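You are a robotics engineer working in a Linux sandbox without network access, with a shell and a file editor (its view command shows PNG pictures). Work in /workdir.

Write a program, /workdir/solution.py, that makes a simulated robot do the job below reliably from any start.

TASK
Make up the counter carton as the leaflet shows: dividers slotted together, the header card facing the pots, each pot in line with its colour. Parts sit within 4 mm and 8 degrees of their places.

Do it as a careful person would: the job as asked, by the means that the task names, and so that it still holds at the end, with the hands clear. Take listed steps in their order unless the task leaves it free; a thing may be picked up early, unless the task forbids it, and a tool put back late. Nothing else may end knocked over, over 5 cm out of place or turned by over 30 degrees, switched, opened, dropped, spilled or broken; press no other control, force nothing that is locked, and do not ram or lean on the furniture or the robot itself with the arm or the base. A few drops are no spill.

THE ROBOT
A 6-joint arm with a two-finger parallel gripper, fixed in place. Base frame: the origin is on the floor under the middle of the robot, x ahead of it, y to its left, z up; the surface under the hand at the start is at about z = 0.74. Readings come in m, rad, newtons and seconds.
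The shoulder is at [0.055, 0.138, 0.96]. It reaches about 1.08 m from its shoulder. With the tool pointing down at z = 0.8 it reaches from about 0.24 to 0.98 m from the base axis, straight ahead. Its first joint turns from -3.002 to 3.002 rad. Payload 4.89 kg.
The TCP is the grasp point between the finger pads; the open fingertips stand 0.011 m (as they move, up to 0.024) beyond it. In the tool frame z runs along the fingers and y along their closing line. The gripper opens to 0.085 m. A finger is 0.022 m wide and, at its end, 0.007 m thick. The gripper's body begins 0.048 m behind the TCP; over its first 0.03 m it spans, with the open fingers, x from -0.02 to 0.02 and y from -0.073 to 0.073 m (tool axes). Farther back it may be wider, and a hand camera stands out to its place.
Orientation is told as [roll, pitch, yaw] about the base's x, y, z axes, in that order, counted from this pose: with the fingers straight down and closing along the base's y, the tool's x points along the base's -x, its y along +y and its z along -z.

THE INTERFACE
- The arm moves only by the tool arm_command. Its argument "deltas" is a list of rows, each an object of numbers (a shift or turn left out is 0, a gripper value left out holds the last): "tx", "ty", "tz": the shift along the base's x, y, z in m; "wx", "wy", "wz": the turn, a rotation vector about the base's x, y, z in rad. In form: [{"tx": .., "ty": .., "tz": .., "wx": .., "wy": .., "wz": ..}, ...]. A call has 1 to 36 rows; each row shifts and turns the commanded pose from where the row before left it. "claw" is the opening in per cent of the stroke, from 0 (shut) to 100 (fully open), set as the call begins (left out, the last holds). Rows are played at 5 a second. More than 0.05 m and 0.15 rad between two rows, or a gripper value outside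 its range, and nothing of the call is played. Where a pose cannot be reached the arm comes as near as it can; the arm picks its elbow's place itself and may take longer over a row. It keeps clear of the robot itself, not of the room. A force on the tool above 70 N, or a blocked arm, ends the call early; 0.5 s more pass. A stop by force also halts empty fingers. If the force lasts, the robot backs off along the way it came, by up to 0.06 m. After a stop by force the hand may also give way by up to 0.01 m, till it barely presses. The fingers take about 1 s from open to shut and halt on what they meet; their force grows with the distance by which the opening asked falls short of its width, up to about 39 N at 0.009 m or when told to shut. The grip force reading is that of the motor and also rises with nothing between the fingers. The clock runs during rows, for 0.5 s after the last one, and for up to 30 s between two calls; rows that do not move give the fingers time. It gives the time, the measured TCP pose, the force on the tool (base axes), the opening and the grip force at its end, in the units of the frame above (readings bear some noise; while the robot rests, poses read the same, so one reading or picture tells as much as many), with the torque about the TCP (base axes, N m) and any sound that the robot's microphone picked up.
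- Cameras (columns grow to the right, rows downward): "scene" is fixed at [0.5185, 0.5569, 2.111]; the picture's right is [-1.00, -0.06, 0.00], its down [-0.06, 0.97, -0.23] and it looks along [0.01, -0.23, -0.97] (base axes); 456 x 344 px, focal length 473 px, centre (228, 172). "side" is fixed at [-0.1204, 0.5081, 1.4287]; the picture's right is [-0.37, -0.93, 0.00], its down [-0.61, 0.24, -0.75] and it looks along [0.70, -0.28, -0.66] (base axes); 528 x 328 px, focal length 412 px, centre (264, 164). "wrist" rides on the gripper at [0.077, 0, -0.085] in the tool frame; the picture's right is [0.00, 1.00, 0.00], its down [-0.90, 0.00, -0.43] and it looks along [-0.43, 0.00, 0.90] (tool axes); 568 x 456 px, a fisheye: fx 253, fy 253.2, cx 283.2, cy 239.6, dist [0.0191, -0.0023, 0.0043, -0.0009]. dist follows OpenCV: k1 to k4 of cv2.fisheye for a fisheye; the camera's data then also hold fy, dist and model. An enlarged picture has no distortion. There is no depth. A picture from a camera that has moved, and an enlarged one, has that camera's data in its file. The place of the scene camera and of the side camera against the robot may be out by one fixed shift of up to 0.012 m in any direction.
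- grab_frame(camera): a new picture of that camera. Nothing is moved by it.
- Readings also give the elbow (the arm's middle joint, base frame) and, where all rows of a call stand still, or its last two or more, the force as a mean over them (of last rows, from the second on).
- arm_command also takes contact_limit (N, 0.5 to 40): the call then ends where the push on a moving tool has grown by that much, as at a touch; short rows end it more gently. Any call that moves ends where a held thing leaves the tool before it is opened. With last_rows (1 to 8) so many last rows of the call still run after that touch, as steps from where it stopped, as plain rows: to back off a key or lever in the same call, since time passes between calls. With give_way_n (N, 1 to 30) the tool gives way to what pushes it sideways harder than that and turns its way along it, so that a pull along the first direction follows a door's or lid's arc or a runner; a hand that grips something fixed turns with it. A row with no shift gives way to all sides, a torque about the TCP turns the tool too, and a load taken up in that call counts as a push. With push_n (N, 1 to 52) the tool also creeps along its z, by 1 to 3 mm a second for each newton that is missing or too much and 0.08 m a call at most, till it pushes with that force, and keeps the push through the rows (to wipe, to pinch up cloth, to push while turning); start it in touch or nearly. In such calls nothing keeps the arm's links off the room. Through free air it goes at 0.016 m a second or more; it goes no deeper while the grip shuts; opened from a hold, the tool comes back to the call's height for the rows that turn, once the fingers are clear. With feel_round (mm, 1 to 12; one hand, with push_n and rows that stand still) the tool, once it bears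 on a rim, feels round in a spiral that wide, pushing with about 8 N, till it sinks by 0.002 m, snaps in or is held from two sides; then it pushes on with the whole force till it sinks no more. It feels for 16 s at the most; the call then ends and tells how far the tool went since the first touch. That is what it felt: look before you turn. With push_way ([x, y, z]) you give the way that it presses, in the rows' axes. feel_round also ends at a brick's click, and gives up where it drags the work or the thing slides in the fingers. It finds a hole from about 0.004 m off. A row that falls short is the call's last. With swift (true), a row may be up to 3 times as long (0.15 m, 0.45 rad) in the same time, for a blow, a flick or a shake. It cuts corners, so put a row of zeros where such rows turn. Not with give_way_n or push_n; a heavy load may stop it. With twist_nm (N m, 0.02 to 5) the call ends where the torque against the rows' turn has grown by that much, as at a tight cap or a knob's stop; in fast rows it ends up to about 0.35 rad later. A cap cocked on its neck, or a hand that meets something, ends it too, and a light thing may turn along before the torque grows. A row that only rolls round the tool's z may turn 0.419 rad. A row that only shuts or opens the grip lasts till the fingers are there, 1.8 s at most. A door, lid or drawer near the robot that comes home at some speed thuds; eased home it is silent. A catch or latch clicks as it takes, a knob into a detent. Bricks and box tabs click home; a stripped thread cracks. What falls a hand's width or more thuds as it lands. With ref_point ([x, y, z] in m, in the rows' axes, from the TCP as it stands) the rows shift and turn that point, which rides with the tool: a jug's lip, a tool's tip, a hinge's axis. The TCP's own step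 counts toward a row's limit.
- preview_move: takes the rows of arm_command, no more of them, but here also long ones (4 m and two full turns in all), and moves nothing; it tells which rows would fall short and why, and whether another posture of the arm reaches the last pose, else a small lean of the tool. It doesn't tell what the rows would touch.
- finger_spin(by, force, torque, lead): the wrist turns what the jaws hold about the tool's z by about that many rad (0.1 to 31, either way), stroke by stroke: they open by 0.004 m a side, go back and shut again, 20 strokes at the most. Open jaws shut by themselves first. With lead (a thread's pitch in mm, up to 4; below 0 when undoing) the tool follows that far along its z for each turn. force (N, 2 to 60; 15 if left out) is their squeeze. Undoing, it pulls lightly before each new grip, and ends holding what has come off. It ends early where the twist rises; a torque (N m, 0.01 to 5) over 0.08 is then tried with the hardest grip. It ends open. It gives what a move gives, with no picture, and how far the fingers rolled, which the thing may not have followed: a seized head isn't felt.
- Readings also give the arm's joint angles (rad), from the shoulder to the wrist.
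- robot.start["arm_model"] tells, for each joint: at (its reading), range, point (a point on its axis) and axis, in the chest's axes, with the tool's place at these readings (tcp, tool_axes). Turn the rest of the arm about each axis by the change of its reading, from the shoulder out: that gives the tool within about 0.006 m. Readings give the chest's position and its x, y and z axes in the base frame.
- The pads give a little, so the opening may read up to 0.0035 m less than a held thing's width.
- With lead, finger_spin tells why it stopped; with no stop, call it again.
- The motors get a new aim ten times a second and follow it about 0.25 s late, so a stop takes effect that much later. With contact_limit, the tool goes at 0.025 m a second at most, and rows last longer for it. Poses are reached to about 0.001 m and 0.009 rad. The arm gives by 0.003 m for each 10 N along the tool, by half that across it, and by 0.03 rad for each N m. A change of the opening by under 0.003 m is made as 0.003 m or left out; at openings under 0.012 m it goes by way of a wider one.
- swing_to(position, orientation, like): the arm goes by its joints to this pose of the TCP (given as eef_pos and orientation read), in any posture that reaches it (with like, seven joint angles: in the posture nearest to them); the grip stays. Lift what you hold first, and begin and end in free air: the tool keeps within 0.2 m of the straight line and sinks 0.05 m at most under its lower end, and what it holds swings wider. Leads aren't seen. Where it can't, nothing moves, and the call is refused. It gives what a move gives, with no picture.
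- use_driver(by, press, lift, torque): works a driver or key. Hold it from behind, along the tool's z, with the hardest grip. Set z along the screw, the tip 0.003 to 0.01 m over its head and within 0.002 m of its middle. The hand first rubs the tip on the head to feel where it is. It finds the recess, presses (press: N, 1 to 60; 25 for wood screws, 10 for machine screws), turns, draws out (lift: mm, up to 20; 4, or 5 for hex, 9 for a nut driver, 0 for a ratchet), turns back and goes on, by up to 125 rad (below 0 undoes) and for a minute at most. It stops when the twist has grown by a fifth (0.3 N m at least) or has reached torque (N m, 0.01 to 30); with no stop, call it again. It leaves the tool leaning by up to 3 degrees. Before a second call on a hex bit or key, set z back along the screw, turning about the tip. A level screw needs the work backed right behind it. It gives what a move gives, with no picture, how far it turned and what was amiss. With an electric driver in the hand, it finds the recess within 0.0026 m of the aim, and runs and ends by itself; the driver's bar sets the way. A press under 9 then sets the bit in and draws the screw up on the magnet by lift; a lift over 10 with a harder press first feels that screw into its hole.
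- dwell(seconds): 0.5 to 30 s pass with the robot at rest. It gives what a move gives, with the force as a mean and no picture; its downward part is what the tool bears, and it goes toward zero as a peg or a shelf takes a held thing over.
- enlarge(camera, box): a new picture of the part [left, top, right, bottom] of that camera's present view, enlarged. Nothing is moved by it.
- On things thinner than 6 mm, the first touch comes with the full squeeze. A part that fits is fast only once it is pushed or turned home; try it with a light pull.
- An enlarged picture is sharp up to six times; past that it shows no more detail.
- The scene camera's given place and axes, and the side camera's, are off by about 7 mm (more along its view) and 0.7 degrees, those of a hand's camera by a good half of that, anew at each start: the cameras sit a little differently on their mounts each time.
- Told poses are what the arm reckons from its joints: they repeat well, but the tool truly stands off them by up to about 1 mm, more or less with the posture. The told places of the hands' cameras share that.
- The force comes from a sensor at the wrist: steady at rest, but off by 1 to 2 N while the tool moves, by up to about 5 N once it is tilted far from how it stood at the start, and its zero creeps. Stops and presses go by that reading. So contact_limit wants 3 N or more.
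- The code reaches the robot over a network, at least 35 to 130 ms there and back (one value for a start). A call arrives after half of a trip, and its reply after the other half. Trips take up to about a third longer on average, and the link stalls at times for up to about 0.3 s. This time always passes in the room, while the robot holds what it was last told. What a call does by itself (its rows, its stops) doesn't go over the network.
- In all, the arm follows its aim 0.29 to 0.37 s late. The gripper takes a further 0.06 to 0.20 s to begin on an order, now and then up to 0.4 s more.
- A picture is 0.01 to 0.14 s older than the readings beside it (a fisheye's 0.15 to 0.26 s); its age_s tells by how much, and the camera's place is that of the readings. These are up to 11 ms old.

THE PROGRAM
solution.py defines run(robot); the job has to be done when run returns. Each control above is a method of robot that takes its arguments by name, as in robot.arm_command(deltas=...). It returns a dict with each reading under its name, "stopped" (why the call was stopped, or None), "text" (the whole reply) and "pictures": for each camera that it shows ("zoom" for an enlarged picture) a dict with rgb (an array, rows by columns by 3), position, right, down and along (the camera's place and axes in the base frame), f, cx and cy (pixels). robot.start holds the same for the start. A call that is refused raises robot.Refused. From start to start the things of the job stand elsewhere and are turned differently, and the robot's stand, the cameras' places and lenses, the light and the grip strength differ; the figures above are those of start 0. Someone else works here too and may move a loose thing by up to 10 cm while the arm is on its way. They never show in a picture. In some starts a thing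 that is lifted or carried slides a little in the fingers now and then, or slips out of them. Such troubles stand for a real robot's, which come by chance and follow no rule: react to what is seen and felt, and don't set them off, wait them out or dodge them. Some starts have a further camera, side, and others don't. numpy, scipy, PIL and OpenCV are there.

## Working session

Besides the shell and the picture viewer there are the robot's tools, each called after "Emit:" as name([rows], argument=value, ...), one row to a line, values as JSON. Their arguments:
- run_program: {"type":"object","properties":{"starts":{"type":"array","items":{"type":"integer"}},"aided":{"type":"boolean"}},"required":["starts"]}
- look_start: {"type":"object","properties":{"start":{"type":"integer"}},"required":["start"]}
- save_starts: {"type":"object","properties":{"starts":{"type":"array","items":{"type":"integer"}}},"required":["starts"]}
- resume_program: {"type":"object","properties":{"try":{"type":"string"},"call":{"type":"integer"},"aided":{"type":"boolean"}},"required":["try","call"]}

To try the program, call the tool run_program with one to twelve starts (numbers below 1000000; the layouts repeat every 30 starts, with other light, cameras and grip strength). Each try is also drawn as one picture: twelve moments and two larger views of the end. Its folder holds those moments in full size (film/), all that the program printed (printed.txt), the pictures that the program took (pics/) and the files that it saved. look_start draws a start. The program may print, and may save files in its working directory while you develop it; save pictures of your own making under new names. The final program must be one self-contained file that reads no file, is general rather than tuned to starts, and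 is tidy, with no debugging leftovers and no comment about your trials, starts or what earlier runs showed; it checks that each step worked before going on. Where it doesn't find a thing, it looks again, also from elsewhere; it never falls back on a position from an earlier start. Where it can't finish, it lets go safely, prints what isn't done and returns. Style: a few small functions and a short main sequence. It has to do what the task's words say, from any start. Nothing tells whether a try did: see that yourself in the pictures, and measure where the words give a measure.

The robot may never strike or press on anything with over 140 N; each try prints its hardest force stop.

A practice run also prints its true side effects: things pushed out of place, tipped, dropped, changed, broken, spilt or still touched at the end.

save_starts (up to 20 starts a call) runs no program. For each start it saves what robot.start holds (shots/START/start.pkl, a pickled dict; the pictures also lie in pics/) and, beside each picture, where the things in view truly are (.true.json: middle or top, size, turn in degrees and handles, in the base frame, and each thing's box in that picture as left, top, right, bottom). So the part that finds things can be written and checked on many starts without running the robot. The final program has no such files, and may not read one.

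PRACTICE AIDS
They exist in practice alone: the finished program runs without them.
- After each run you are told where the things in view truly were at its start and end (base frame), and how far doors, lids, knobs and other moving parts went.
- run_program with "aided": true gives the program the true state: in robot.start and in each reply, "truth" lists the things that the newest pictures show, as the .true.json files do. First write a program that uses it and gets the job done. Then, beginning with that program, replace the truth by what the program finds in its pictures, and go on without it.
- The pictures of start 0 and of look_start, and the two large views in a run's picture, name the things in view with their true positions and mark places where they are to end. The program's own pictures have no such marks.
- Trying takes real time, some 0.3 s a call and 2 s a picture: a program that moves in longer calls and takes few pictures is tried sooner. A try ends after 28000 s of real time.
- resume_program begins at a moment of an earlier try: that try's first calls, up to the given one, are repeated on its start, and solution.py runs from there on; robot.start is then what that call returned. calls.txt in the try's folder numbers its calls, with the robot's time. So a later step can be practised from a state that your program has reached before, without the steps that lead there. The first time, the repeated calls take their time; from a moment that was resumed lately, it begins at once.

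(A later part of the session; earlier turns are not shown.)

```bash
cd /workdir && grep -h -B3 "out of reach" runs/027_start[57]/log.txt | grep -v " pic" | tr -s ' ' | cut -c1-330 | head -12; echo; grep -m2 -A7 "> scoop_card" runs/027_start2/log.txt | tr -s ' ' | cut -c1-130; grep -m2 "> plan_pinch" runs/027_start2/log.txt; grep -A7 "> scoop_card ((24.05" runs/027_start5/log.txt | tr -s ' ' | cut -c1-130; grep -A7 "> scoop_card ((11.41" runs/027_start7/log.txt | tr -s ' ' | cut -c1-130
```

```text
 true [([-113.0, -12.7, 7.0], -135.0, 106), ([-250.2, -25.5, 19.0], -135.0, 0), ([0.2, 4.2, 25.0], -45.0, 0)]
 > scoop_card ((34.67, <[-103.4 -89.2 33.5] [49.8 -4.5 21.3]>, 24, [-0.7 -0.71 0. ], 1, <[19.2 0. 17.6] [ 0. 20. 0.]>)) #496
 #497 {'claw': 28.2} [ 69.4 -70.9 272.9] F [0.5, -0.4, -0.2] gap 0.0243 None 
 #498 {} [ -96.1 -132. 169.3] F [0.0, 0.4, -0.8] gap 0.0243 None ["out of reach, approached as far as the arm can: row 16 (row 16: the arm would meet the robot's body; short by 0.004 m and 0.017 rad)"]
 ! scoop_card Setback('a move was stopped')
 dbg (a move was stopped)
 #499 {'claw': 36.8} [ -96.1 -132. 169.3] F [-0.3, 0.3, -0.5] gap 0.0313 None 
 #500 {} [ -96.6 -134.9 171.2] F [0.0, 0.6, -1.0] gap 0.0313 None ["out of reach, approached as far as the arm can: row 1 (row 1: the arm would meet the robot's body; short by 0.006 m and 0.0 rad)"]
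--
 true [([26.8, 0.1, 23.0], -135.0, 0), ([-105.4, -201.4, 1.0], -127.0, 90), ([0.7, 3.6, 25.0], -45.0, 0)]
 > scoop_card ((34.68, <[ -85.8 -274.4 21.6] [48.3 1.6 8.3]>, 24, [-0.6 -0.8 -0. ], 1, <[11. 0. 19.] [0. 0. 0.]>)) #796
 #797 {'claw': 28.2} [ -19.9 -262.6 271.5] F [-0.7, 1.3, 0.2] gap 0.024 None 

 > scoop_card ((19.07, <[-175.3 -83. 44.9] [ 1.7 1.7 82.5]>, 24, [ 0.27 -0.35 0.9 ], 0, <[-72. 0. 10.] [0. 0. 0.]>)) #82
 #83 {'claw': 28.2} [-16.1 -71.7 271.5] F [-1.1, -0.8, 1.3] gap 0.0243 None 
 #86 {'contact_limit': 5} [-169.2 -84.3 57.5] F [-0.4, 0.3, 0.3] gap 0.024 None 
 #87 {'contact_limit': 5} [-170.1 -83.6 56.8] F [0.4, -0.5, 0.9] gap 0.0243 stopped in row 3: the force on the tool changed by as 
 #89 {'contact_limit': 5} [-170.4 -83.7 57. ] F [-0.2, -0.1, 1.5] gap 0.0243 stopped in row 4: the force on the tool changed by as
 #91 {'contact_limit': 5} [-170.7 -83.1 56.9] F [0.1, -0.2, 0.1] gap 0.0243 stopped in row 4: the force on the tool changed by as 
 #93 {'contact_limit': 5} [-172. -83.5 56.6] F [0.3, -0.1, 0.5] gap 0.0243 stopped in row 5: the force on the tool changed by as m
 ! scoop_card Setback('the fingers met something beside a card')
--
 > scoop_card ((18.71, <[-173.6 -83.5 45.4] [ -4.1 3.8 -97.3]>, 24, [ 0.24 -0.3 0.92], 0, <[72. 0. 10.] [0. 0. 0.]>)) #115
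 #116 {'claw': 28.2} [ -53.9 -146.3 271.7] F [-1.0, -0.6, 1.0] gap 0.024 None 
 #119 {'contact_limit': 5} [-168.1 -84.3 58.3] F [-0.8, 0.6, 0.0] gap 0.024 None 
 #120 {'contact_limit': 5} [-168.6 -84. 58. ] F [-0.1, 0.0, 0.7] gap 0.024 stopped in row 3: the force on the tool changed by as m
 #122 {'contact_limit': 5} [-168.1 -84.4 61.1] F [-0.3, 0.2, -0.1] gap 0.024 stopped in row 3: the force on the tool changed by as
 #124 {'contact_limit': 5} [-169.6 -83.9 57.8] F [0.1, 0.1, 1.1] gap 0.024 stopped in row 6: the force on the tool changed by as m
 #126 {'contact_limit': 5} [-170.8 -84.4 57.8] F [-0.5, 0.0, 1.0] gap 0.024 stopped in row 4: the force on the tool changed by as 
 ! scoop_card Setback('the fingers met something beside a card')
     > plan_pinch (<[-158.4  -12.6   34.4] [21.4 18.9 81. ]>, long divider) #82
     > plan_pinch (<[-159.4  -12.8   34.3] [18.4 16.9 81.4]>, long divider) #115
 > scoop_card ((24.05, <[-115.2 -67. 50.2] [43.6 13.6 54.6]>, 24, [ 0.13 -0.97 0.18], 0, <[ 0. 0. 10.] [0. 0. 0.]>)) #1069
 #1070 {'claw': 28.2} [-48.8 -37.6 272.7] F [0.2, 0.0, -0.2] gap 0.024 None 
 #1073 {'contact_limit': 5} [-95.9 -82.6 65.4] F [0.6, -0.8, -0.6] gap 0.024 stopped in row 9: the force on the tool changed by as
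 #1074 {'contact_limit': 5} [-96.1 -82.5 65.3] F [0.6, -0.7, -0.4] gap 0.024 stopped in row 2: the force on the tool changed by as
 #1076 {'contact_limit': 5} [-97.8 -82. 65.1] F [0.2, -0.3, -0.5] gap 0.024 stopped in row 5: the force on the tool changed by as 
 #1078 {'contact_limit': 5} [-101.3 -78.9 63.2] F [1.0, 0.5, 1.4] gap 0.024 stopped in row 5: the force on the tool changed by as 
 ! scoop_card Setback('the fingers met something beside a card')
 dbg (the fingers met something beside a card)
 > scoop_card ((11.41, <[-107.4 -20.3 49. ] [-2. -3.5 90. ]>, 24, [-0.05 0.03 1. ], 0, <[ 0. 0. 10.] [0. 0. 0.]>)) #515
 #516 {'claw': 28.2} [-43.4 -76.6 271.7] F [-0.7, 1.5, 0.4] gap 0.0245 None 
 #519 {'contact_limit': 5} [-108.2 -20.3 62.8] F [-0.8, -0.3, 0.1] gap 0.0245 None 
 #520 {'contact_limit': 5} [-108.1 -20.6 59.2] F [-1.2, 0.2, 1.0] gap 0.0245 stopped in row 4: the force on the tool changed by as
 #522 {'contact_limit': 5} [-107.4 -20.1 59.4] F [-1.0, 0.6, 1.4] gap 0.0245 stopped in row 5: the force on the tool changed by as
 #524 {'contact_limit': 5} [-107.4 -20.1 59.2] F [-1.0, 0.2, 0.8] gap 0.0245 stopped in row 4: the force on the tool changed by as
 #526 {'contact_limit': 5} [-107.4 -19.9 59.6] F [-1.0, -0.4, 0.2] gap 0.0245 stopped in row 4: the force on the tool changed by a
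 ! scoop_card Setback('the fingers met something beside a card')
```

```bash
cd /workdir/dev && wc -l src/*.py && cat src/10_head.py src/20_geom.py src/30_view.py src/35_arm.py
```

```text
   55 src/10_head.py
   82 src/20_geom.py
  116 src/30_view.py
  130 src/35_arm.py
   87 src/40_carton.py
  145 src/50_pots.py
  111 src/55_plan.py
  132 src/60_cards.py
  333 src/62_fallen.py
  119 src/70_potsteps.py
   30 src/90_main.py
 1340 total
"""Makes up the counter carton: long dividers, short dividers, red, blue and yellow pots, header card.

Lengths are in mm. A pose is a 4 x 4 matrix in the base frame. The carton's frame has its origin on the
board under the middle cell, x to the right along the long walls and y toward the header's pocket.
"""
from collections import namedtuple
from functools import partial
from itertools import product

import cv2
import numpy as np
from scipy.ndimage import gaussian_filter1d, map_coordinates
from scipy.spatial.transform import Rotation

X, Y, Z = np.eye(3)
DEG = np.pi / 180
norm = np.linalg.norm
RANDOM = np.random.default_rng(0)

STROKE, WIDE, NARROW = 85.0, 54.0, 44.0         # openings: in full, round a loose pot and round one in the carton
FINGERTIP, SHUT_TIP = 22.5, 24.0                # beyond the TCP: round a pot, and on a card
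HOVER = 60.0                                    # the hand comes this far along its fingers to a grip
UPPER_ARM, FOREARM, WRIST_LINK, ARM_OFFSET, WRIST = 425.0, 392.0, 100.0, 134.0, 242.0
ARM_SPAN = 808.0                                # from the shoulder to the forearm's end, nearly stretched

TABLE_Z = 740.0
TRAVEL_Z, HIGH_Z, TURN_Z = TABLE_Z + 170, TABLE_Z + 200, TABLE_Z + 280     # a held card is turned at the last
BOARD_THICK = 9.0
WOOD = np.array([195, 172, 128])                # pictures are balanced to give the board this colour
BOARD = (-390, -210), (390, 120)                # corners, in the carton's frame
CARTON = (-84, -72), (84, 79)
FLOOR, WALL_TOP, BACK_TOP = 4.0, 43.0, 51.0
POCKET = 74.0                                   # y of the header's pocket
RACK_SLOTS, RACK_ROWS = (-150, -200, -250, -300, -352), (-72, 22)    # x and y of the rack's pairs of blocks
RACK_DEPTH = 14.0
CARD_THICK, CARD_GRIP = 3.0, 4.0                # a card is gripped with the TCP just over its top edge
CARRY = 64.0                                    # a card is carried this high over its slot

POT_HALF, LID_RADIUS, BODY_RADIUS = 30.0, 19.0, 18.0
POT_SQUEEZE = 30.0                              # the opening asked for to hold a pot
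BAND, LID = (-18.0, 0.0), (16.0, 30.0)          # coloured stretches, along the axis from the pot's middle
COLOURS = ("red", "blue", "yellow")             # columns from left to right, as on the header
COLUMN_PITCH, ROW_PITCH = 55.0, 47.0

Pot = namedtuple("Pot", "colour pose score")    # origin in its middle, z toward the lid
Pinch = namedtuple("Pinch", "cost hand opening outward side grip")

# A card's origin is in the middle of its top edge, with x along it and the print toward -y. mark is a line on its
# right half that tells top from bottom (in a slot, on a label); warmth is red over blue in the bare card's colour.
Card = namedtuple("Card", "name length height mark warmth")
LONG = Card("long divider", 160, 38, ((COLUMN_PITCH / 2, 0, -4), (COLUMN_PITCH / 2, 0, -13)), 1.65)
SHORT = Card("short divider", 136, 38, ((ROW_PITCH / 2, 0, -25), (ROW_PITCH / 2, 0, -34)), 1.15)
HEADER = Card("header card", 160, 125, ((35, 0, -49), (72, 0, -49)), 1.65)




def DBG(*a): pass


class Trouble(Exception):
    """A step that cannot be finished."""


class Setback(Trouble):
    """A step that went wrong and is worth another try."""


# ---------------------------------------------------------------- geometry

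def pose(place=(0, 0, 0), turn=(0, 0, 0)):
    """The pose(s) with these places and rotation vectors."""
    place, turn = np.broadcast_arrays(np.asarray(place, float), np.asarray(turn, float))
    out = np.tile(np.eye(4), place.shape[:-1] + (1, 1))
    out[..., :3, :3] = Rotation.from_rotvec(turn.reshape(-1, 3).copy()).as_matrix().reshape(place.shape + (3,))
    out[..., :3, 3] = place
    return out


def spins(step):
    """Turns about z all the way round, step degrees apart."""
    return pose(turn=np.outer(np.arange(0, 360, step) * DEG, Z))


def place_of(frame):
    return frame[..., :3, 3]


def axis_of(frame, index=2):
    return frame[..., :3, index]


def turn_of(frame):
    return Rotation.from_matrix(frame[..., :3, :3]).as_rotvec()


def inverse(frame):
    return np.linalg.inv(frame)


def shifted(frame, by):
    return pose(by) @ frame


def at_height(frame, height):
    return shifted(frame, (height - frame[..., 2, 3:]) * Z)


def apply(frame, points):
    """Points given in a frame (or in each of a stack of frames), told in its parent."""
    points = np.asarray(points, float)
    if frame.ndim == 2:
        return points @ frame[:3, :3].T + frame[:3, 3]
    return points @ np.swapaxes(frame[:, :3, :3], 1, 2) + frame[:, None, :3, 3]


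def unit(vectors):
    return vectors / (norm(vectors, axis=-1, keepdims=True) + 1e-12)


def angle_between(a, b):
    return np.arccos(np.clip(np.sum(a * b, -1), -1, 1))


def swing(a, b):
    """The shortest rotation vector that takes direction a to direction b."""
    return unit(np.cross(a, b) + 1e-9 * X) * angle_between(a, b)[..., None]


def wrap(angle):
    return (angle + np.pi) % (2 * np.pi) - np.pi


def box_distance(points, low, high):
    """Signed distance from an axis-aligned box."""
    beyond = np.maximum(np.subtract(low, points), np.subtract(points, high))
    return norm(np.maximum(beyond, 0), axis=-1) + np.minimum(beyond.max(-1), 0)


# ---------------------------------------------------------------- pictures

class View:
    """A picture with its camera; mount is the camera's true pose in its told frame, gain its colour balance."""

    def __init__(self, picture, mount=np.eye(4), gain=1):
        self.rgb = cv2.GaussianBlur(np.float32(gain) * picture["rgb"], (0, 0), 0.7)
        self.told = pose(1000 * np.asarray(picture["position"]))
        axes = np.transpose([picture["right"], picture["down"], picture["along"]])
        self.told[:3, :3] = Rotation.from_matrix(axes).as_matrix()
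        self.camera = self.told @ mount
        self.bend = picture["dist"] if picture.get("model") == "fisheye" else None
        self.focal = np.array([picture["f"], picture.get("fy", picture["f"])])
        self.centre = np.array([picture["cx"], picture["cy"]]) - 0.6

    def project(self, points, camera=None):
        local = apply(inverse(self.camera if camera is None else camera), points)
        if self.bend is None:
            return self.centre + self.focal * local[..., :2] / np.maximum(local[..., 2:], 1e-3)
        off = np.arctan2(norm(local[..., :2], axis=-1, keepdims=True), local[..., 2:])
        return self.centre + self.focal * unit(local[..., :2]) * off * np.polyval([*self.bend[::-1], 1], off ** 2)

    def ray(self, pixel):
        flat = (np.asarray(pixel) - self.centre) / self.focal
        if self.bend is None:
            return self.camera[:3, :3] @ unit(np.append(flat, 1))
        off = norm(flat)
        for _ in range(5):
            off = norm(flat) / np.polyval([*self.bend[::-1], 1], off ** 2)
        return self.camera[:3, :3] @ np.append(unit(flat) * np.sin(off), np.cos(off))

    def cover(self, corners):
        """The mask of the convex body with these corners."""
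        skin = np.clip(self.project((corners[:, None] + corners).reshape(-1, 3) / 2), -5000, 5000)
        return cv2.fillConvexPoly(np.zeros(self.rgb.shape[:2]), cv2.convexHull(skin.round().astype(np.int32)), 1)

    def shows(self, pixels, margin=0):
        framed = np.all((pixels >= margin) & (pixels <= np.array(self.rgb.shape[1::-1]) - 1 - margin), -1)
        return framed if self.bend is None else framed & (norm(pixels - self.centre, axis=-1) < self.centre[0])


def sample(image, pixels):
    if image.ndim == 3:
        return np.stack([sample(image[..., k], pixels) for k in range(image.shape[2])], -1)
    return map_coordinates(image, [pixels[..., 1], pixels[..., 0]], order=1, mode="nearest")


def ramp(values, low, high):
    return np.clip((values - low) / (high - low), 0, 1)


def edge(start, end, outward, count):
    """Points of a straight outline, each as (place, tangent, outward direction)."""
    places = np.linspace(start, end, count)
    return np.stack(np.broadcast_arrays(places, unit(np.subtract(end, start)), np.asarray(outward, float)), 1)


def edge_normals(view, frame, outline):
    """Where the outline's points are in the picture, and their outward normals there."""
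    pixels, ahead, outside = (view.project(apply(frame, outline[:, 0] + 0.2 * step))
                              for step in (0, outline[:, 1], outline[:, 2]))
    normals = unit(ahead - pixels)[..., ::-1] * (1, -1)
    return pixels, normals * np.sign(np.sum(normals * (outside - pixels), -1, keepdims=True))


def find_edges(view, image, frame, outline, reach):
    """For each outline point, the pixel within reach along its normal where the image falls most steeply."""
    pixels, normals = edge_normals(view, frame, outline)
    steps = np.arange(-reach - 2, reach + 2.1, 0.5)
    profiles = sample(image, pixels[:, None] + steps[:, None] * normals[:, None])
    fall = -gaussian_filter1d(profiles, 1.5, axis=1, order=1)
    best = 3 + np.argmax((fall * np.exp(-0.3 * (steps / reach) ** 2))[:, 3:-3], 1)
    before, peak, after = (fall[np.arange(len(best)), best + k] for k in (-1, 0, 1))
    shift = steps[best] + np.clip(0.25 * (after - before) / np.maximum(2 * peak - before - after, 1e-6), -0.5, 0.5)
    found = pixels + shift[:, None] * normals
    good = (peak > 0.03) & view.shows(found, 4)
    return outline[good, 0], found[good], normals[good]


def fit_outline(views, images, frame, outline_of, slack, reaches, mount_slack=0):
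    """Moves frame until the thing's outline lies on the edges of the images (1 on the thing, 0 beside it).

    slack tells how far it may shift and turn in its own axes, mount_slack the same for the camera on its mount.
    reaches are the search distances, round by round. Gives the frame, the mount and the share of outline seen.
    """
    mount = inverse(views[0].told) @ views[0].camera
    scale = np.concatenate([slack, np.broadcast_to(mount_slack, 6)])
    free = np.flatnonzero(scale)

    def moved(change):
        change = (change * scale).reshape(4, 3)
        return frame @ pose(*change[:2]), mount @ pose(*change[2:])

    def misfit(change):
        thing, seat = moved(change)
        return np.concatenate([np.sum((view.project(apply(thing, points), view.told @ seat) - found) * normals, 1)
                               for view, (points, found, normals) in zip(views, edges)])

    change = np.zeros(12)
    for reach in reaches:
        thing, seat = moved(change)
        edges, total = [], 0
        for view, image in zip(views, images):
            view.camera = view.told @ seat
            eye = place_of(inverse(thing) @ view.camera)
            outline, span = outline_of(eye), max(2.0, reach * view.focal[0] / norm(eye))
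            edges.append(find_edges(view, image, thing, outline, span))
            total += view.shows(view.project(apply(thing, outline[:, 0]))).sum()
        for width in (span, span / 3, span / 6):
            errors = misfit(change)
            slopes = np.stack([(misfit(change + 1e-3 * np.eye(12)[k]) - errors) / 1e-3 for k in free], 1)
            weighted = slopes.T / (1 + (errors / max(width, 0.6)) ** 2) ** 2
            change[free] -= np.linalg.solve(weighted @ slopes + np.eye(len(free)), weighted @ errors + change[free])
    return *moved(change), np.sum(np.abs(misfit(change)) < max(1.2, 0.8 * view.focal[0] / norm(eye))) / max(total, 1)
# ---------------------------------------------------------------- the arm

class Arm:
    """The robot. The hand's frame has its origin at the TCP, z toward the wrist and the camera on its -x side."""

    def __init__(self, robot):
        self.robot, self.mount, self.gain, self.asked = robot, np.eye(4), 1, STROKE
        self.room = lambda points: points[..., 2] - TABLE_Z     # how far points are from what is known to be in the way
        self.note(robot.start)
        self.aim = self.hand
        self.lens = self.picture()
        self.seat = inverse(self.hand) @ self.lens.told
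        self.shoulder = 1000 * np.add(robot.start["chest position"], robot.start["arm_model"]["point"][0])

    def note(self, reply):
        self.hand = pose(1000 * np.array(reply["eef_pos"]), Rotation.from_euler("xyz", reply["orientation"]).as_rotvec())
        self.gap = 1000 * reply["finger_gap"]
        return reply.get("stopped")

    def posture(self, hands):
        """For hand poses: the angles (arm's bearing, wrist's pitch, roll and spin) and the forearm's end pose."""
        wrist = apply(hands, [WRIST * Z])[:, 0]
        x, y, _ = (wrist - self.shoulder).T
        bearing = np.arctan2(y, x) - np.arcsin(np.minimum(ARM_OFFSET / np.hypot(x, y), 1))
        plane = pose(wrist, np.outer(bearing, Z))
        local = inverse(plane) @ hands
        pitch, spin = np.arctan2(local[:, 0, 2], local[:, 2, 2]), np.arctan2(local[:, 1, 0], local[:, 1, 1])
        roll = angle_between(axis_of(local), Y) - np.pi / 2
        forearm = plane @ pose(turn=np.outer(pitch, Y)) @ pose((-WRIST_LINK, -ARM_OFFSET, 0))
        return np.column_stack([bearing, pitch, roll, spin]), forearm

    def reaches(self, hands):
        angles, forearm = self.posture(hands)
        stretch = place_of(forearm) - self.shoulder
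        span = norm(stretch, axis=1)
        fold = np.arccos(np.clip((UPPER_ARM ** 2 + span ** 2 - FOREARM ** 2) / (2 * UPPER_ARM * span), -1, 1))
        out = norm((apply(hands, [WRIST * Z])[:, 0] - self.shoulder)[:, :2], axis=1)
        return ((span < ARM_SPAN) & (out > 250) & (fold - angle_between(unit(stretch), Z) < 12 * DEG)
                & (abs(angles[:, 3]) < 165 * DEG) & (abs(angles[:, 2]) < 60 * DEG))

    def can_travel(self, hands):
        return self.reaches(hands) & self.reaches(at_height(hands, TRAVEL_Z))

    def path(self, goal, step):
        """Poses along a straight line, turning the way that keeps the wrist within its range."""
        ends = np.stack([self.aim, goal])
        angles = self.posture(ends)[0]
        bearing, pitch, roll, spin = angles[1] - angles[0]
        count = 2 + int(max(norm(np.diff(place_of(ends), axis=0)) / step,
                            (abs(bearing) + abs(spin) + np.hypot(pitch, roll)) / 0.14))
        poses = pose(np.linspace(*place_of(ends), count))
        for angle, axis in zip(np.linspace(*angles, count).T, (Z, Y, X, Z)):
            poses = poses @ pose(turn=np.outer(angle, axis))
        return poses[1:]

    def move(self, goal, step, **options):
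        """Tells whether the hand got there."""
        rows = []
        for waypoint in self.path(goal, step):
            row = np.round([*place_of(waypoint - self.aim) / 1000, *turn_of(waypoint @ inverse(self.aim))], 4)
            self.aim = pose(place_of(self.aim) + 1000 * row[:3], row[3:]) @ pose(turn=turn_of(self.aim))
            rows.append(dict(zip(("tx", "ty", "tz", "wx", "wy", "wz"), row.tolist())))
        rows += [{}, {}]
        stopped = any(self.note(self.robot.arm_command(deltas=rows[k:k + 36], **options))
                      for k in range(0, len(rows), 36))
        if stopped or norm(place_of(self.hand - goal)) > 3:
            self.aim = self.hand
            return False
        return True

    def go(self, goal, step=40):
        if not self.move(goal, step):
            raise Setback("a move was stopped")

    def feel(self, goal, force=5, step=4):
        """Moves gently; tells whether the hand touched something on the way."""
        return not self.move(goal, step, contact_limit=force)

    def travel(self, goal, height=TRAVEL_Z):
        """Goes up to that height, or as high as the arm reaches, then across and down."""
        for end in (self.aim, goal):
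            if end[2, 3] < height - 2:
                over = at_height(end, np.linspace([height], end[2, 3:], 12))
                self.go(over[self.reaches(over).argmax()])
        self.go(goal)

    def jaws(self, opening):
        self.asked = opening
        self.note(self.robot.arm_command(deltas=[{}], claw=float(min(opening / STROKE, 1) * 100)))

    def holds(self, width):
        return self.asked < width - 2 and abs(self.gap - width) < min(width / 2, 4)

    def let_go(self, opening):
        self.jaws(opening)
        self.move(self.aim @ pose(45 * Z), 15)

    def set_down(self):
        self.feel(at_height(self.aim, TABLE_Z + FINGERTIP), 4, 2)

    def come_free(self):
        """Lowers what the hand may hold until it rests on something, and lets go."""
        if self.gap > self.asked + 1.5:
            self.set_down()
        self.let_go(max(self.gap + 7, 14))

    def picture(self, camera="wrist"):
        picture = self.robot.grab_frame(camera=camera)["pictures"][camera]
        return View(picture, self.mount, self.gain) if camera == "wrist" else View(picture)

    def look(self, eye, target, radius=None):
        """A view of target with the camera at eye and the hand turned like it; enlarged if a radius is given.

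        Where the arm can't reach that pose or has no room there, it leans about the target.
        """
        sideways = unit(np.cross(Z, target - self.shoulder))
        leans = np.outer(sorted(range(-50, 51, 2), key=abs), DEG * sideways)
        hands = pose(target, leans) @ pose(-target) @ eye @ pose(-place_of(self.seat))
        middles, radii = hand_spheres(STROKE)
        clear = np.all(self.room(apply(hands, middles)) > radii + 5, 1)
        self.travel(hands[np.argmax(2 * clear + self.can_travel(hands))])
        if radius is None:
            return self.picture()
        local = apply(inverse(self.hand @ self.seat @ self.mount), target)
        angles = np.add.outer(np.arctan2(local[:2], local[2]), np.arctan2((-radius, radius), norm(local)))
        corners = self.lens.project(list(product(*np.tan(np.clip(angles, -1.1, 1.1)), [1])), np.eye(4))
        box = np.clip(np.sort(corners, 0)[1:3], 0, self.lens.rgb.shape[1::-1]).astype(int).ravel().tolist()
        return View(self.robot.enlarge(camera="wrist", box=box)["pictures"]["zoom"], self.mount, self.gain)
```

```bash
cd /workdir/dev && cat src/40_carton.py src/50_pots.py
```

```text
# ---------------------------------------------------------------- finding the carton

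def woodiness(rgb):
    red, green, blue = np.moveaxis(rgb + 8, -1, 0)
    return ramp(red / blue, 1.15, 1.3) * ramp(red / green, 1.6, 1.4) * ramp(red, 50, 80)


def navy(rgb):
    red, _, blue = np.moveaxis(rgb + 8, -1, 0)
    return ramp(blue / red, 1.2, 1.45) * ramp(red, 125, 100)


def spot_carton(views):
    """The carton's rough pose, from a map of the table top matched with a navy box on a wooden board."""
    cell = 6.0
    ground = np.stack(np.meshgrid(np.arange(-300, 1600, cell), np.arange(-1200, 1200, cell),
                                  [TABLE_Z + 20], indexing="ij"), -1)[:, :, 0]
    layers, looks = 0, 1e-3
    for view in views:
        pixels = view.project(ground)
        rgb, seen = sample(view.rgb, pixels), view.shows(pixels)[..., None]
        layers, looks = layers + seen * np.dstack([woodiness(rgb), navy(rgb)]), looks + seen
    layers = (layers / looks).astype(np.float32)
    half = 78
    around = ground[:2 * half + 1, :2 * half + 1] - ground[half, half]
    best, found = 0.75, None
    for yaw in np.arange(0, 360, 3) * DEG:
        local = apply(pose(turn=-yaw * Z), around)[..., :2]
        off_board, off_carton = box_distance(local, *BOARD), box_distance(local, *CARTON)
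        board, beside, carton, rim = (mask / mask.sum() for mask in (
            (off_board < 0) & (off_carton > 0), abs(off_board - 20) < 20, off_carton < 0, abs(off_carton - 20) < 20))
        match = cv2.matchTemplate(layers, np.dstack([board - beside, carton - rim]).astype(np.float32), cv2.TM_CCORR)
        if match.max() > best:
            row, column = np.unravel_index(match.argmax(), match.shape)
            best, found = match.max(), pose([*ground[row + half, column + half, :2], TABLE_Z + BOARD_THICK], yaw * Z)
    return found


def carton_outline(eye):
    """The outer top edges of those walls whose outer faces are hidden from the eye."""
    (left, front), (right, back) = CARTON
    outline = np.concatenate([edge((left + 4, front, WALL_TOP), (right - 4, front, WALL_TOP), -Y, 40),
                              edge((left + 4, back, BACK_TOP), (right - 4, back, BACK_TOP), Y, 40),
                              edge((left, front + 4, WALL_TOP), (left, back - 8, WALL_TOP), -X, 40),
                              edge((right, front + 4, WALL_TOP), (right, back - 8, WALL_TOP), X, 40)])
    return outline[np.sum((eye - outline[:, 0]) * outline[:, 2], 1) < -3]


def fit_carton(views, carton, slack, reaches, mount_slack=0):
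    images = [-view.rgb[..., 0] / np.percentile(view.rgb[..., 0], 85) for view in views]
    return fit_outline(views, images, carton, carton_outline, slack, reaches, mount_slack)
def calibrate(arm):
    """Finds the carton, and learns from views all round it how the hand's camera sits on its mount."""
    for place in (place_of(arm.hand), (500, 300, 1150), (600, -100, 1150), (300, 500, 1150)):
        arm.travel(pose(place))
        carton = spot_carton([arm.picture(camera) for camera in arm.robot.start["pictures"]])
        if carton is None:
            continue
        view = arm.look(carton @ pose(300 * Z), place_of(carton), 190)
        carton, _, share = fit_carton([view], carton, (40, 40, 10, 0, 0, 0.1), (35, 20, 10, 5, 2))
        if share < 0.4:
            continue
        eyes = [pose((45 * x, 40 * y, 250), yaw * DEG * Z) for x, y, yaw in
                ((1, 1, -80), (-1, -1, -80), (-1, 1, 0), (1, -1, 0), (1, 1, 90), (-1, -1, 90), (0, 0, 180))]
        eyes += [pose(WALL_TOP * Z, 90 * DEG * Z) @ pose(turn=25 * DEG * lean) @ pose(250 * Z) for lean in (X, Y, -X, -Y)]
        views = [arm.look(carton @ eye, apply(carton, WALL_TOP * Z), 130) for eye in eyes]
        carton, mount, share = fit_carton(views, carton, (20, 20, 5, 0, 0, 0.1), (15, 8, 3, 1, 1), (5, 5, 5, 0.02, 0.02, 0.02))
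        if share > 0.6:
            around = apply(carton @ spins(3), [135 * X])[:, 0]
            wood = np.median(sample(view.rgb, view.project(around, view.told @ mount)), 0)
            arm.mount, arm.gain = mount, WOOD / wood
            return carton
    raise Trouble("the carton was not found")


def measure_carton(arm, carton, yaw=0.0, height=250):
    """The carton's pose afresh, seen with the hand turned by yaw from it."""
    for reach in (6, 40):
        view = arm.look(carton @ pose(height * Z, yaw * Z), apply(carton, WALL_TOP * Z), 120 + reach)
        found, _, share = fit_carton([view], carton, (20, 20, 0, 0, 0, 0.1), (reach, reach / 2, 3, 1, 1))
        if share > 0.6:
            return found
    raise Trouble("the carton is no longer in its place")




# ---------------------------------------------------------------- finding pots

LYING = pose(LID_RADIUS * Z, 90 * DEG * Y)
END_FOR_END = pose((BAND[1] + LID[0]) * Z, np.pi * X)   # swaps band and lid, which look much alike
POT_SEEN = 0.55                                 # the least score of a true pot


def tint(view, colour, carton):
    """Three layers: this pot colour, wood, and how far each pixel counts (fingers and other pots don't)."""
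    red, green, blue = np.moveaxis(np.log(view.rgb + 8), -1, 0)
    over_carton = view.cover(apply(carton, list(product(*zip(*CARTON), (0, BACK_TOP)))))
    too_dull = over_carton * ramp(view.rgb[..., 2] - view.rgb[..., 0], 68, 50)
    tints = {"red": ramp(red - green, 0.36, 0.56) * ramp(green - blue, 0.45, 0.33),
             "yellow": ramp(green - blue - 1.5 * (red - green), 0.22, 0.38),
             "blue": ramp(blue - red, 0.12, 0.34) * (1 - too_dull)}
    image = tints.pop(colour)
    fingers = ramp(view.rgb.max(-1), 115, 90) * (np.indices(red.shape)[0] > view.centre[1] + 0.1 * view.focal[1])
    wood = ramp(red - blue, 0.24, 0.36) * (1 - image)
    return np.dstack([image, wood, np.clip(1 + image - fingers - 0.7 * sum(tints.values()), 0, 1)])


def pot_samples(frames, eye):
    """For pots at these poses: coloured points, white points and points just beside, with their weights."""
    middle, up = place_of(frames)[:, None], axis_of(frames)[:, None]
    facing = np.sum(unit(eye - middle) * up, -1)
    across = unit(np.cross(up, eye - middle))
    toward = np.cross(across, up)

    def points(radius, heights, angles):
        height, angle = np.array(list(product(heights, angles)), float).T[..., None]
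        out = np.cos(angle * DEG) * toward + np.sin(angle * DEG) * across
        return middle + height * up + radius * out, out

    def side(*heights):
        places, out = points(BODY_RADIUS, heights, (-55, -25, 0, 25, 55))
        return places, np.maximum(np.sum(out * unit(eye - places), -1) - 0.3, 0)

    def fixed(weight, *where):
        places = points(*where)[0]
        return places, np.broadcast_to(np.maximum(weight, 0), places.shape[:2])

    circle = range(0, 360, 20)
    coloured = side(-14, -9, -4, 20, 26), fixed(facing, 16, [POT_HALF], circle)
    white = side(-24, 4, 8, 12), fixed(-facing, 12, [-POT_HALF], circle)
    beside = (fixed(1.0, 23, (-9, 8, 23), (-90, 90)), fixed(facing > 0, 23, [POT_HALF + 2], range(120, 241, 30)),
              fixed(facing <= 0, 21, [POT_HALF + 4], range(-60, 61, 30)),
              fixed(facing > 0, 28, [-POT_HALF], range(-60, 61, 30)))
    return [[np.concatenate(part, 1) for part in zip(*group)] for group in (coloured, white, beside)]


def pot_scores(views, tints, frames, carton):
    """How well pots at these poses explain the colour in the views: near 1 for a true pot."""
    sums, weights = np.zeros((2, 3, len(frames)))
    for view, layers in zip(views, tints):
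        for k, (places, weight) in enumerate(pot_samples(frames, place_of(view.camera))):
            pixels, local = view.project(places), apply(inverse(carton), places)
            in_sight = view.shows(pixels) & ((local[..., 2] > WALL_TOP) | (box_distance(local[..., :2], *CARTON) > 8))
            weight = weight * in_sight * sample(layers[..., 2], pixels)
            value = sample(layers[..., 0], pixels)
            if k == 1:      # white is told from wood only on a lying pot: a standing one mirrors the board
                value += 0.5 * (1 - abs(frames[:, 2, 2:3])) * sample(layers[..., 1], pixels)
            sums[k] += np.sum(weight * value, 1)
            weights[k] += weight.sum(1)
    return (1, -0.8, -0.7) @ (sums / (weights + 1.5))


def pot_outline(eye):
    """The visible borders of a pot's coloured parts, in its own frame."""
    bearing, parts = np.arctan2(eye[1], eye[0]), []
    for radius, (low, high) in ((BODY_RADIUS, BAND), (LID_RADIUS, LID)):
        limb = np.arccos(min(radius / norm(eye[:2]), 1))
        near, far = np.linspace(-0.85, 0.85, 14) * limb, np.linspace(limb, 2 * np.pi - limb, 24)
        top_seen = high == POT_HALF and eye[2] > high
        arcs = [(high, far, 1, 0)] if top_seen else []
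        slant = (norm(eye[:2]) - radius) / norm(eye - high * Z)
        if slant > 0.35:
            arcs += [(low, near, 0, -1)] + [(high, near, 0, 1)] * (not top_seen)
            for angle in (bearing - limb, bearing + limb):
                out = np.cos(angle) * X + np.sin(angle) * Y
                parts.append(edge(radius * out + (low + 2) * Z, radius * out + (high - 2) * Z, out, 4))
        elif high == POT_HALF and (slant < 0.12 or not top_seen):
            arcs.append((low, near if top_seen else far, 1, 0))
        for height, angles, radial, axial in arcs:
            out = np.outer(np.cos(bearing + angles), X) + np.outer(np.sin(bearing + angles), Y)
            parts.append(np.stack([radius * out + height * Z, np.cross(Z, out), radial * out + axial * Z], 1))
    return np.concatenate(parts)


def resting_slack(frame):
    """How a pot at this pose may shift and turn while it stays on the level on which it rests."""
    return (5, 5, 0, 0, 0, 0) if abs(frame[2, 2]) > 0.7 else (0, 5, 5, 0.2, 0, 0)


def fit_pot(views, tints, carton, pot, slack=None):
    images = [layers[..., 0] for layers in tints]
    frame, _, share = fit_outline(views, images, pot.pose, pot_outline, slack or resting_slack(pot.pose), (7, 4, 2, 2))
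    return Pot(pot.colour, frame, pot_scores(views, tints, frame[None], carton)[0] - 0.2 * (1 - share))


def resting_poses(carton, spots):
    """The poses in which a pot could rest at these spots (x and y in the carton's frame)."""
    off_board, off_carton = box_distance(spots, *BOARD), box_distance(spots, *CARTON)
    floors = ((-BOARD_THICK, off_board > 14), (0, (off_board < 5) & (off_carton > 14)),
              (FLOOR, off_carton < -17), (WALL_TOP, off_carton < 5), (FLOOR + 2 * POT_HALF, off_carton < -5))
    feet = np.concatenate([np.insert(spots[where], 2, height, 1) for height, where in floors])
    attitudes = np.concatenate([pose(POT_HALF * Z, [0 * X, np.pi * X]), spins(20) @ LYING])
    return (carton @ pose(feet)[:, None] @ attitudes).reshape(-1, 4, 4)


def find_pots(views, carton, colour, spots):
    """The pots of one colour about these spots, the clearest first; each claims the pixels that it covers."""
    tints = [tint(view, colour, carton) for view in views]

    def hinted(places, spread):
        hints, looks = 0, 0.2
        for view, layers in zip(views, tints):
            pixels = view.project(places)
            weight = view.shows(pixels) * sample(layers[..., 2], pixels)
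            hints += weight * sample(cv2.dilate(layers[..., 0], np.ones((spread, spread))), pixels)
            looks += weight
        return hints > 0.55 * looks

    frames = resting_poses(carton, spots[hinted(apply(carton, np.insert(spots, 2, 40, 1)), 25)])
    frames, pots = frames[hinted(apply(frames, [26 * Z])[:, 0], 7)], []
    scores = pot_scores(views, tints, frames, carton)
    while np.any(scores > 0.35):
        frames, scores = frames[scores > 0.35], scores[scores > 0.35]
        frame = frames[np.argmax(scores + 0.05 * frames[:, 2, 2])]
        guesses = [frame, frame @ END_FOR_END] if abs(frame[2, 2]) < 0.5 else [frame]
        pot = max((fit_pot(views, tints, carton, Pot(colour, guess, 0)) for guess in guesses), key=lambda pot: pot.score)
        askew = fit_pot(views, tints, carton, pot, (6, 6, 6, 0.2, 0.2, 0))
        if askew.score > pot.score + 0.15 and angle_between(axis_of(askew.pose), axis_of(pot.pose)) > 10 * DEG:
            pot = askew
        keep = norm(place_of(frames - frame), axis=1) > 15
        frames, scores = frames[keep], scores[keep]
        if pot.score > POT_SEEN:
            pots.append(pot)
            rims = apply(pot.pose @ spins(30), [(21, 0, -31), (21, 0, 31)]).reshape(-1, 3)
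            tints = [layers * (1 - view.cover(rims)[..., None] * (1, 0, 0.7)) for view, layers in zip(views, tints)]
            scores = pot_scores(views, tints, frames, carton)
    return pots
```

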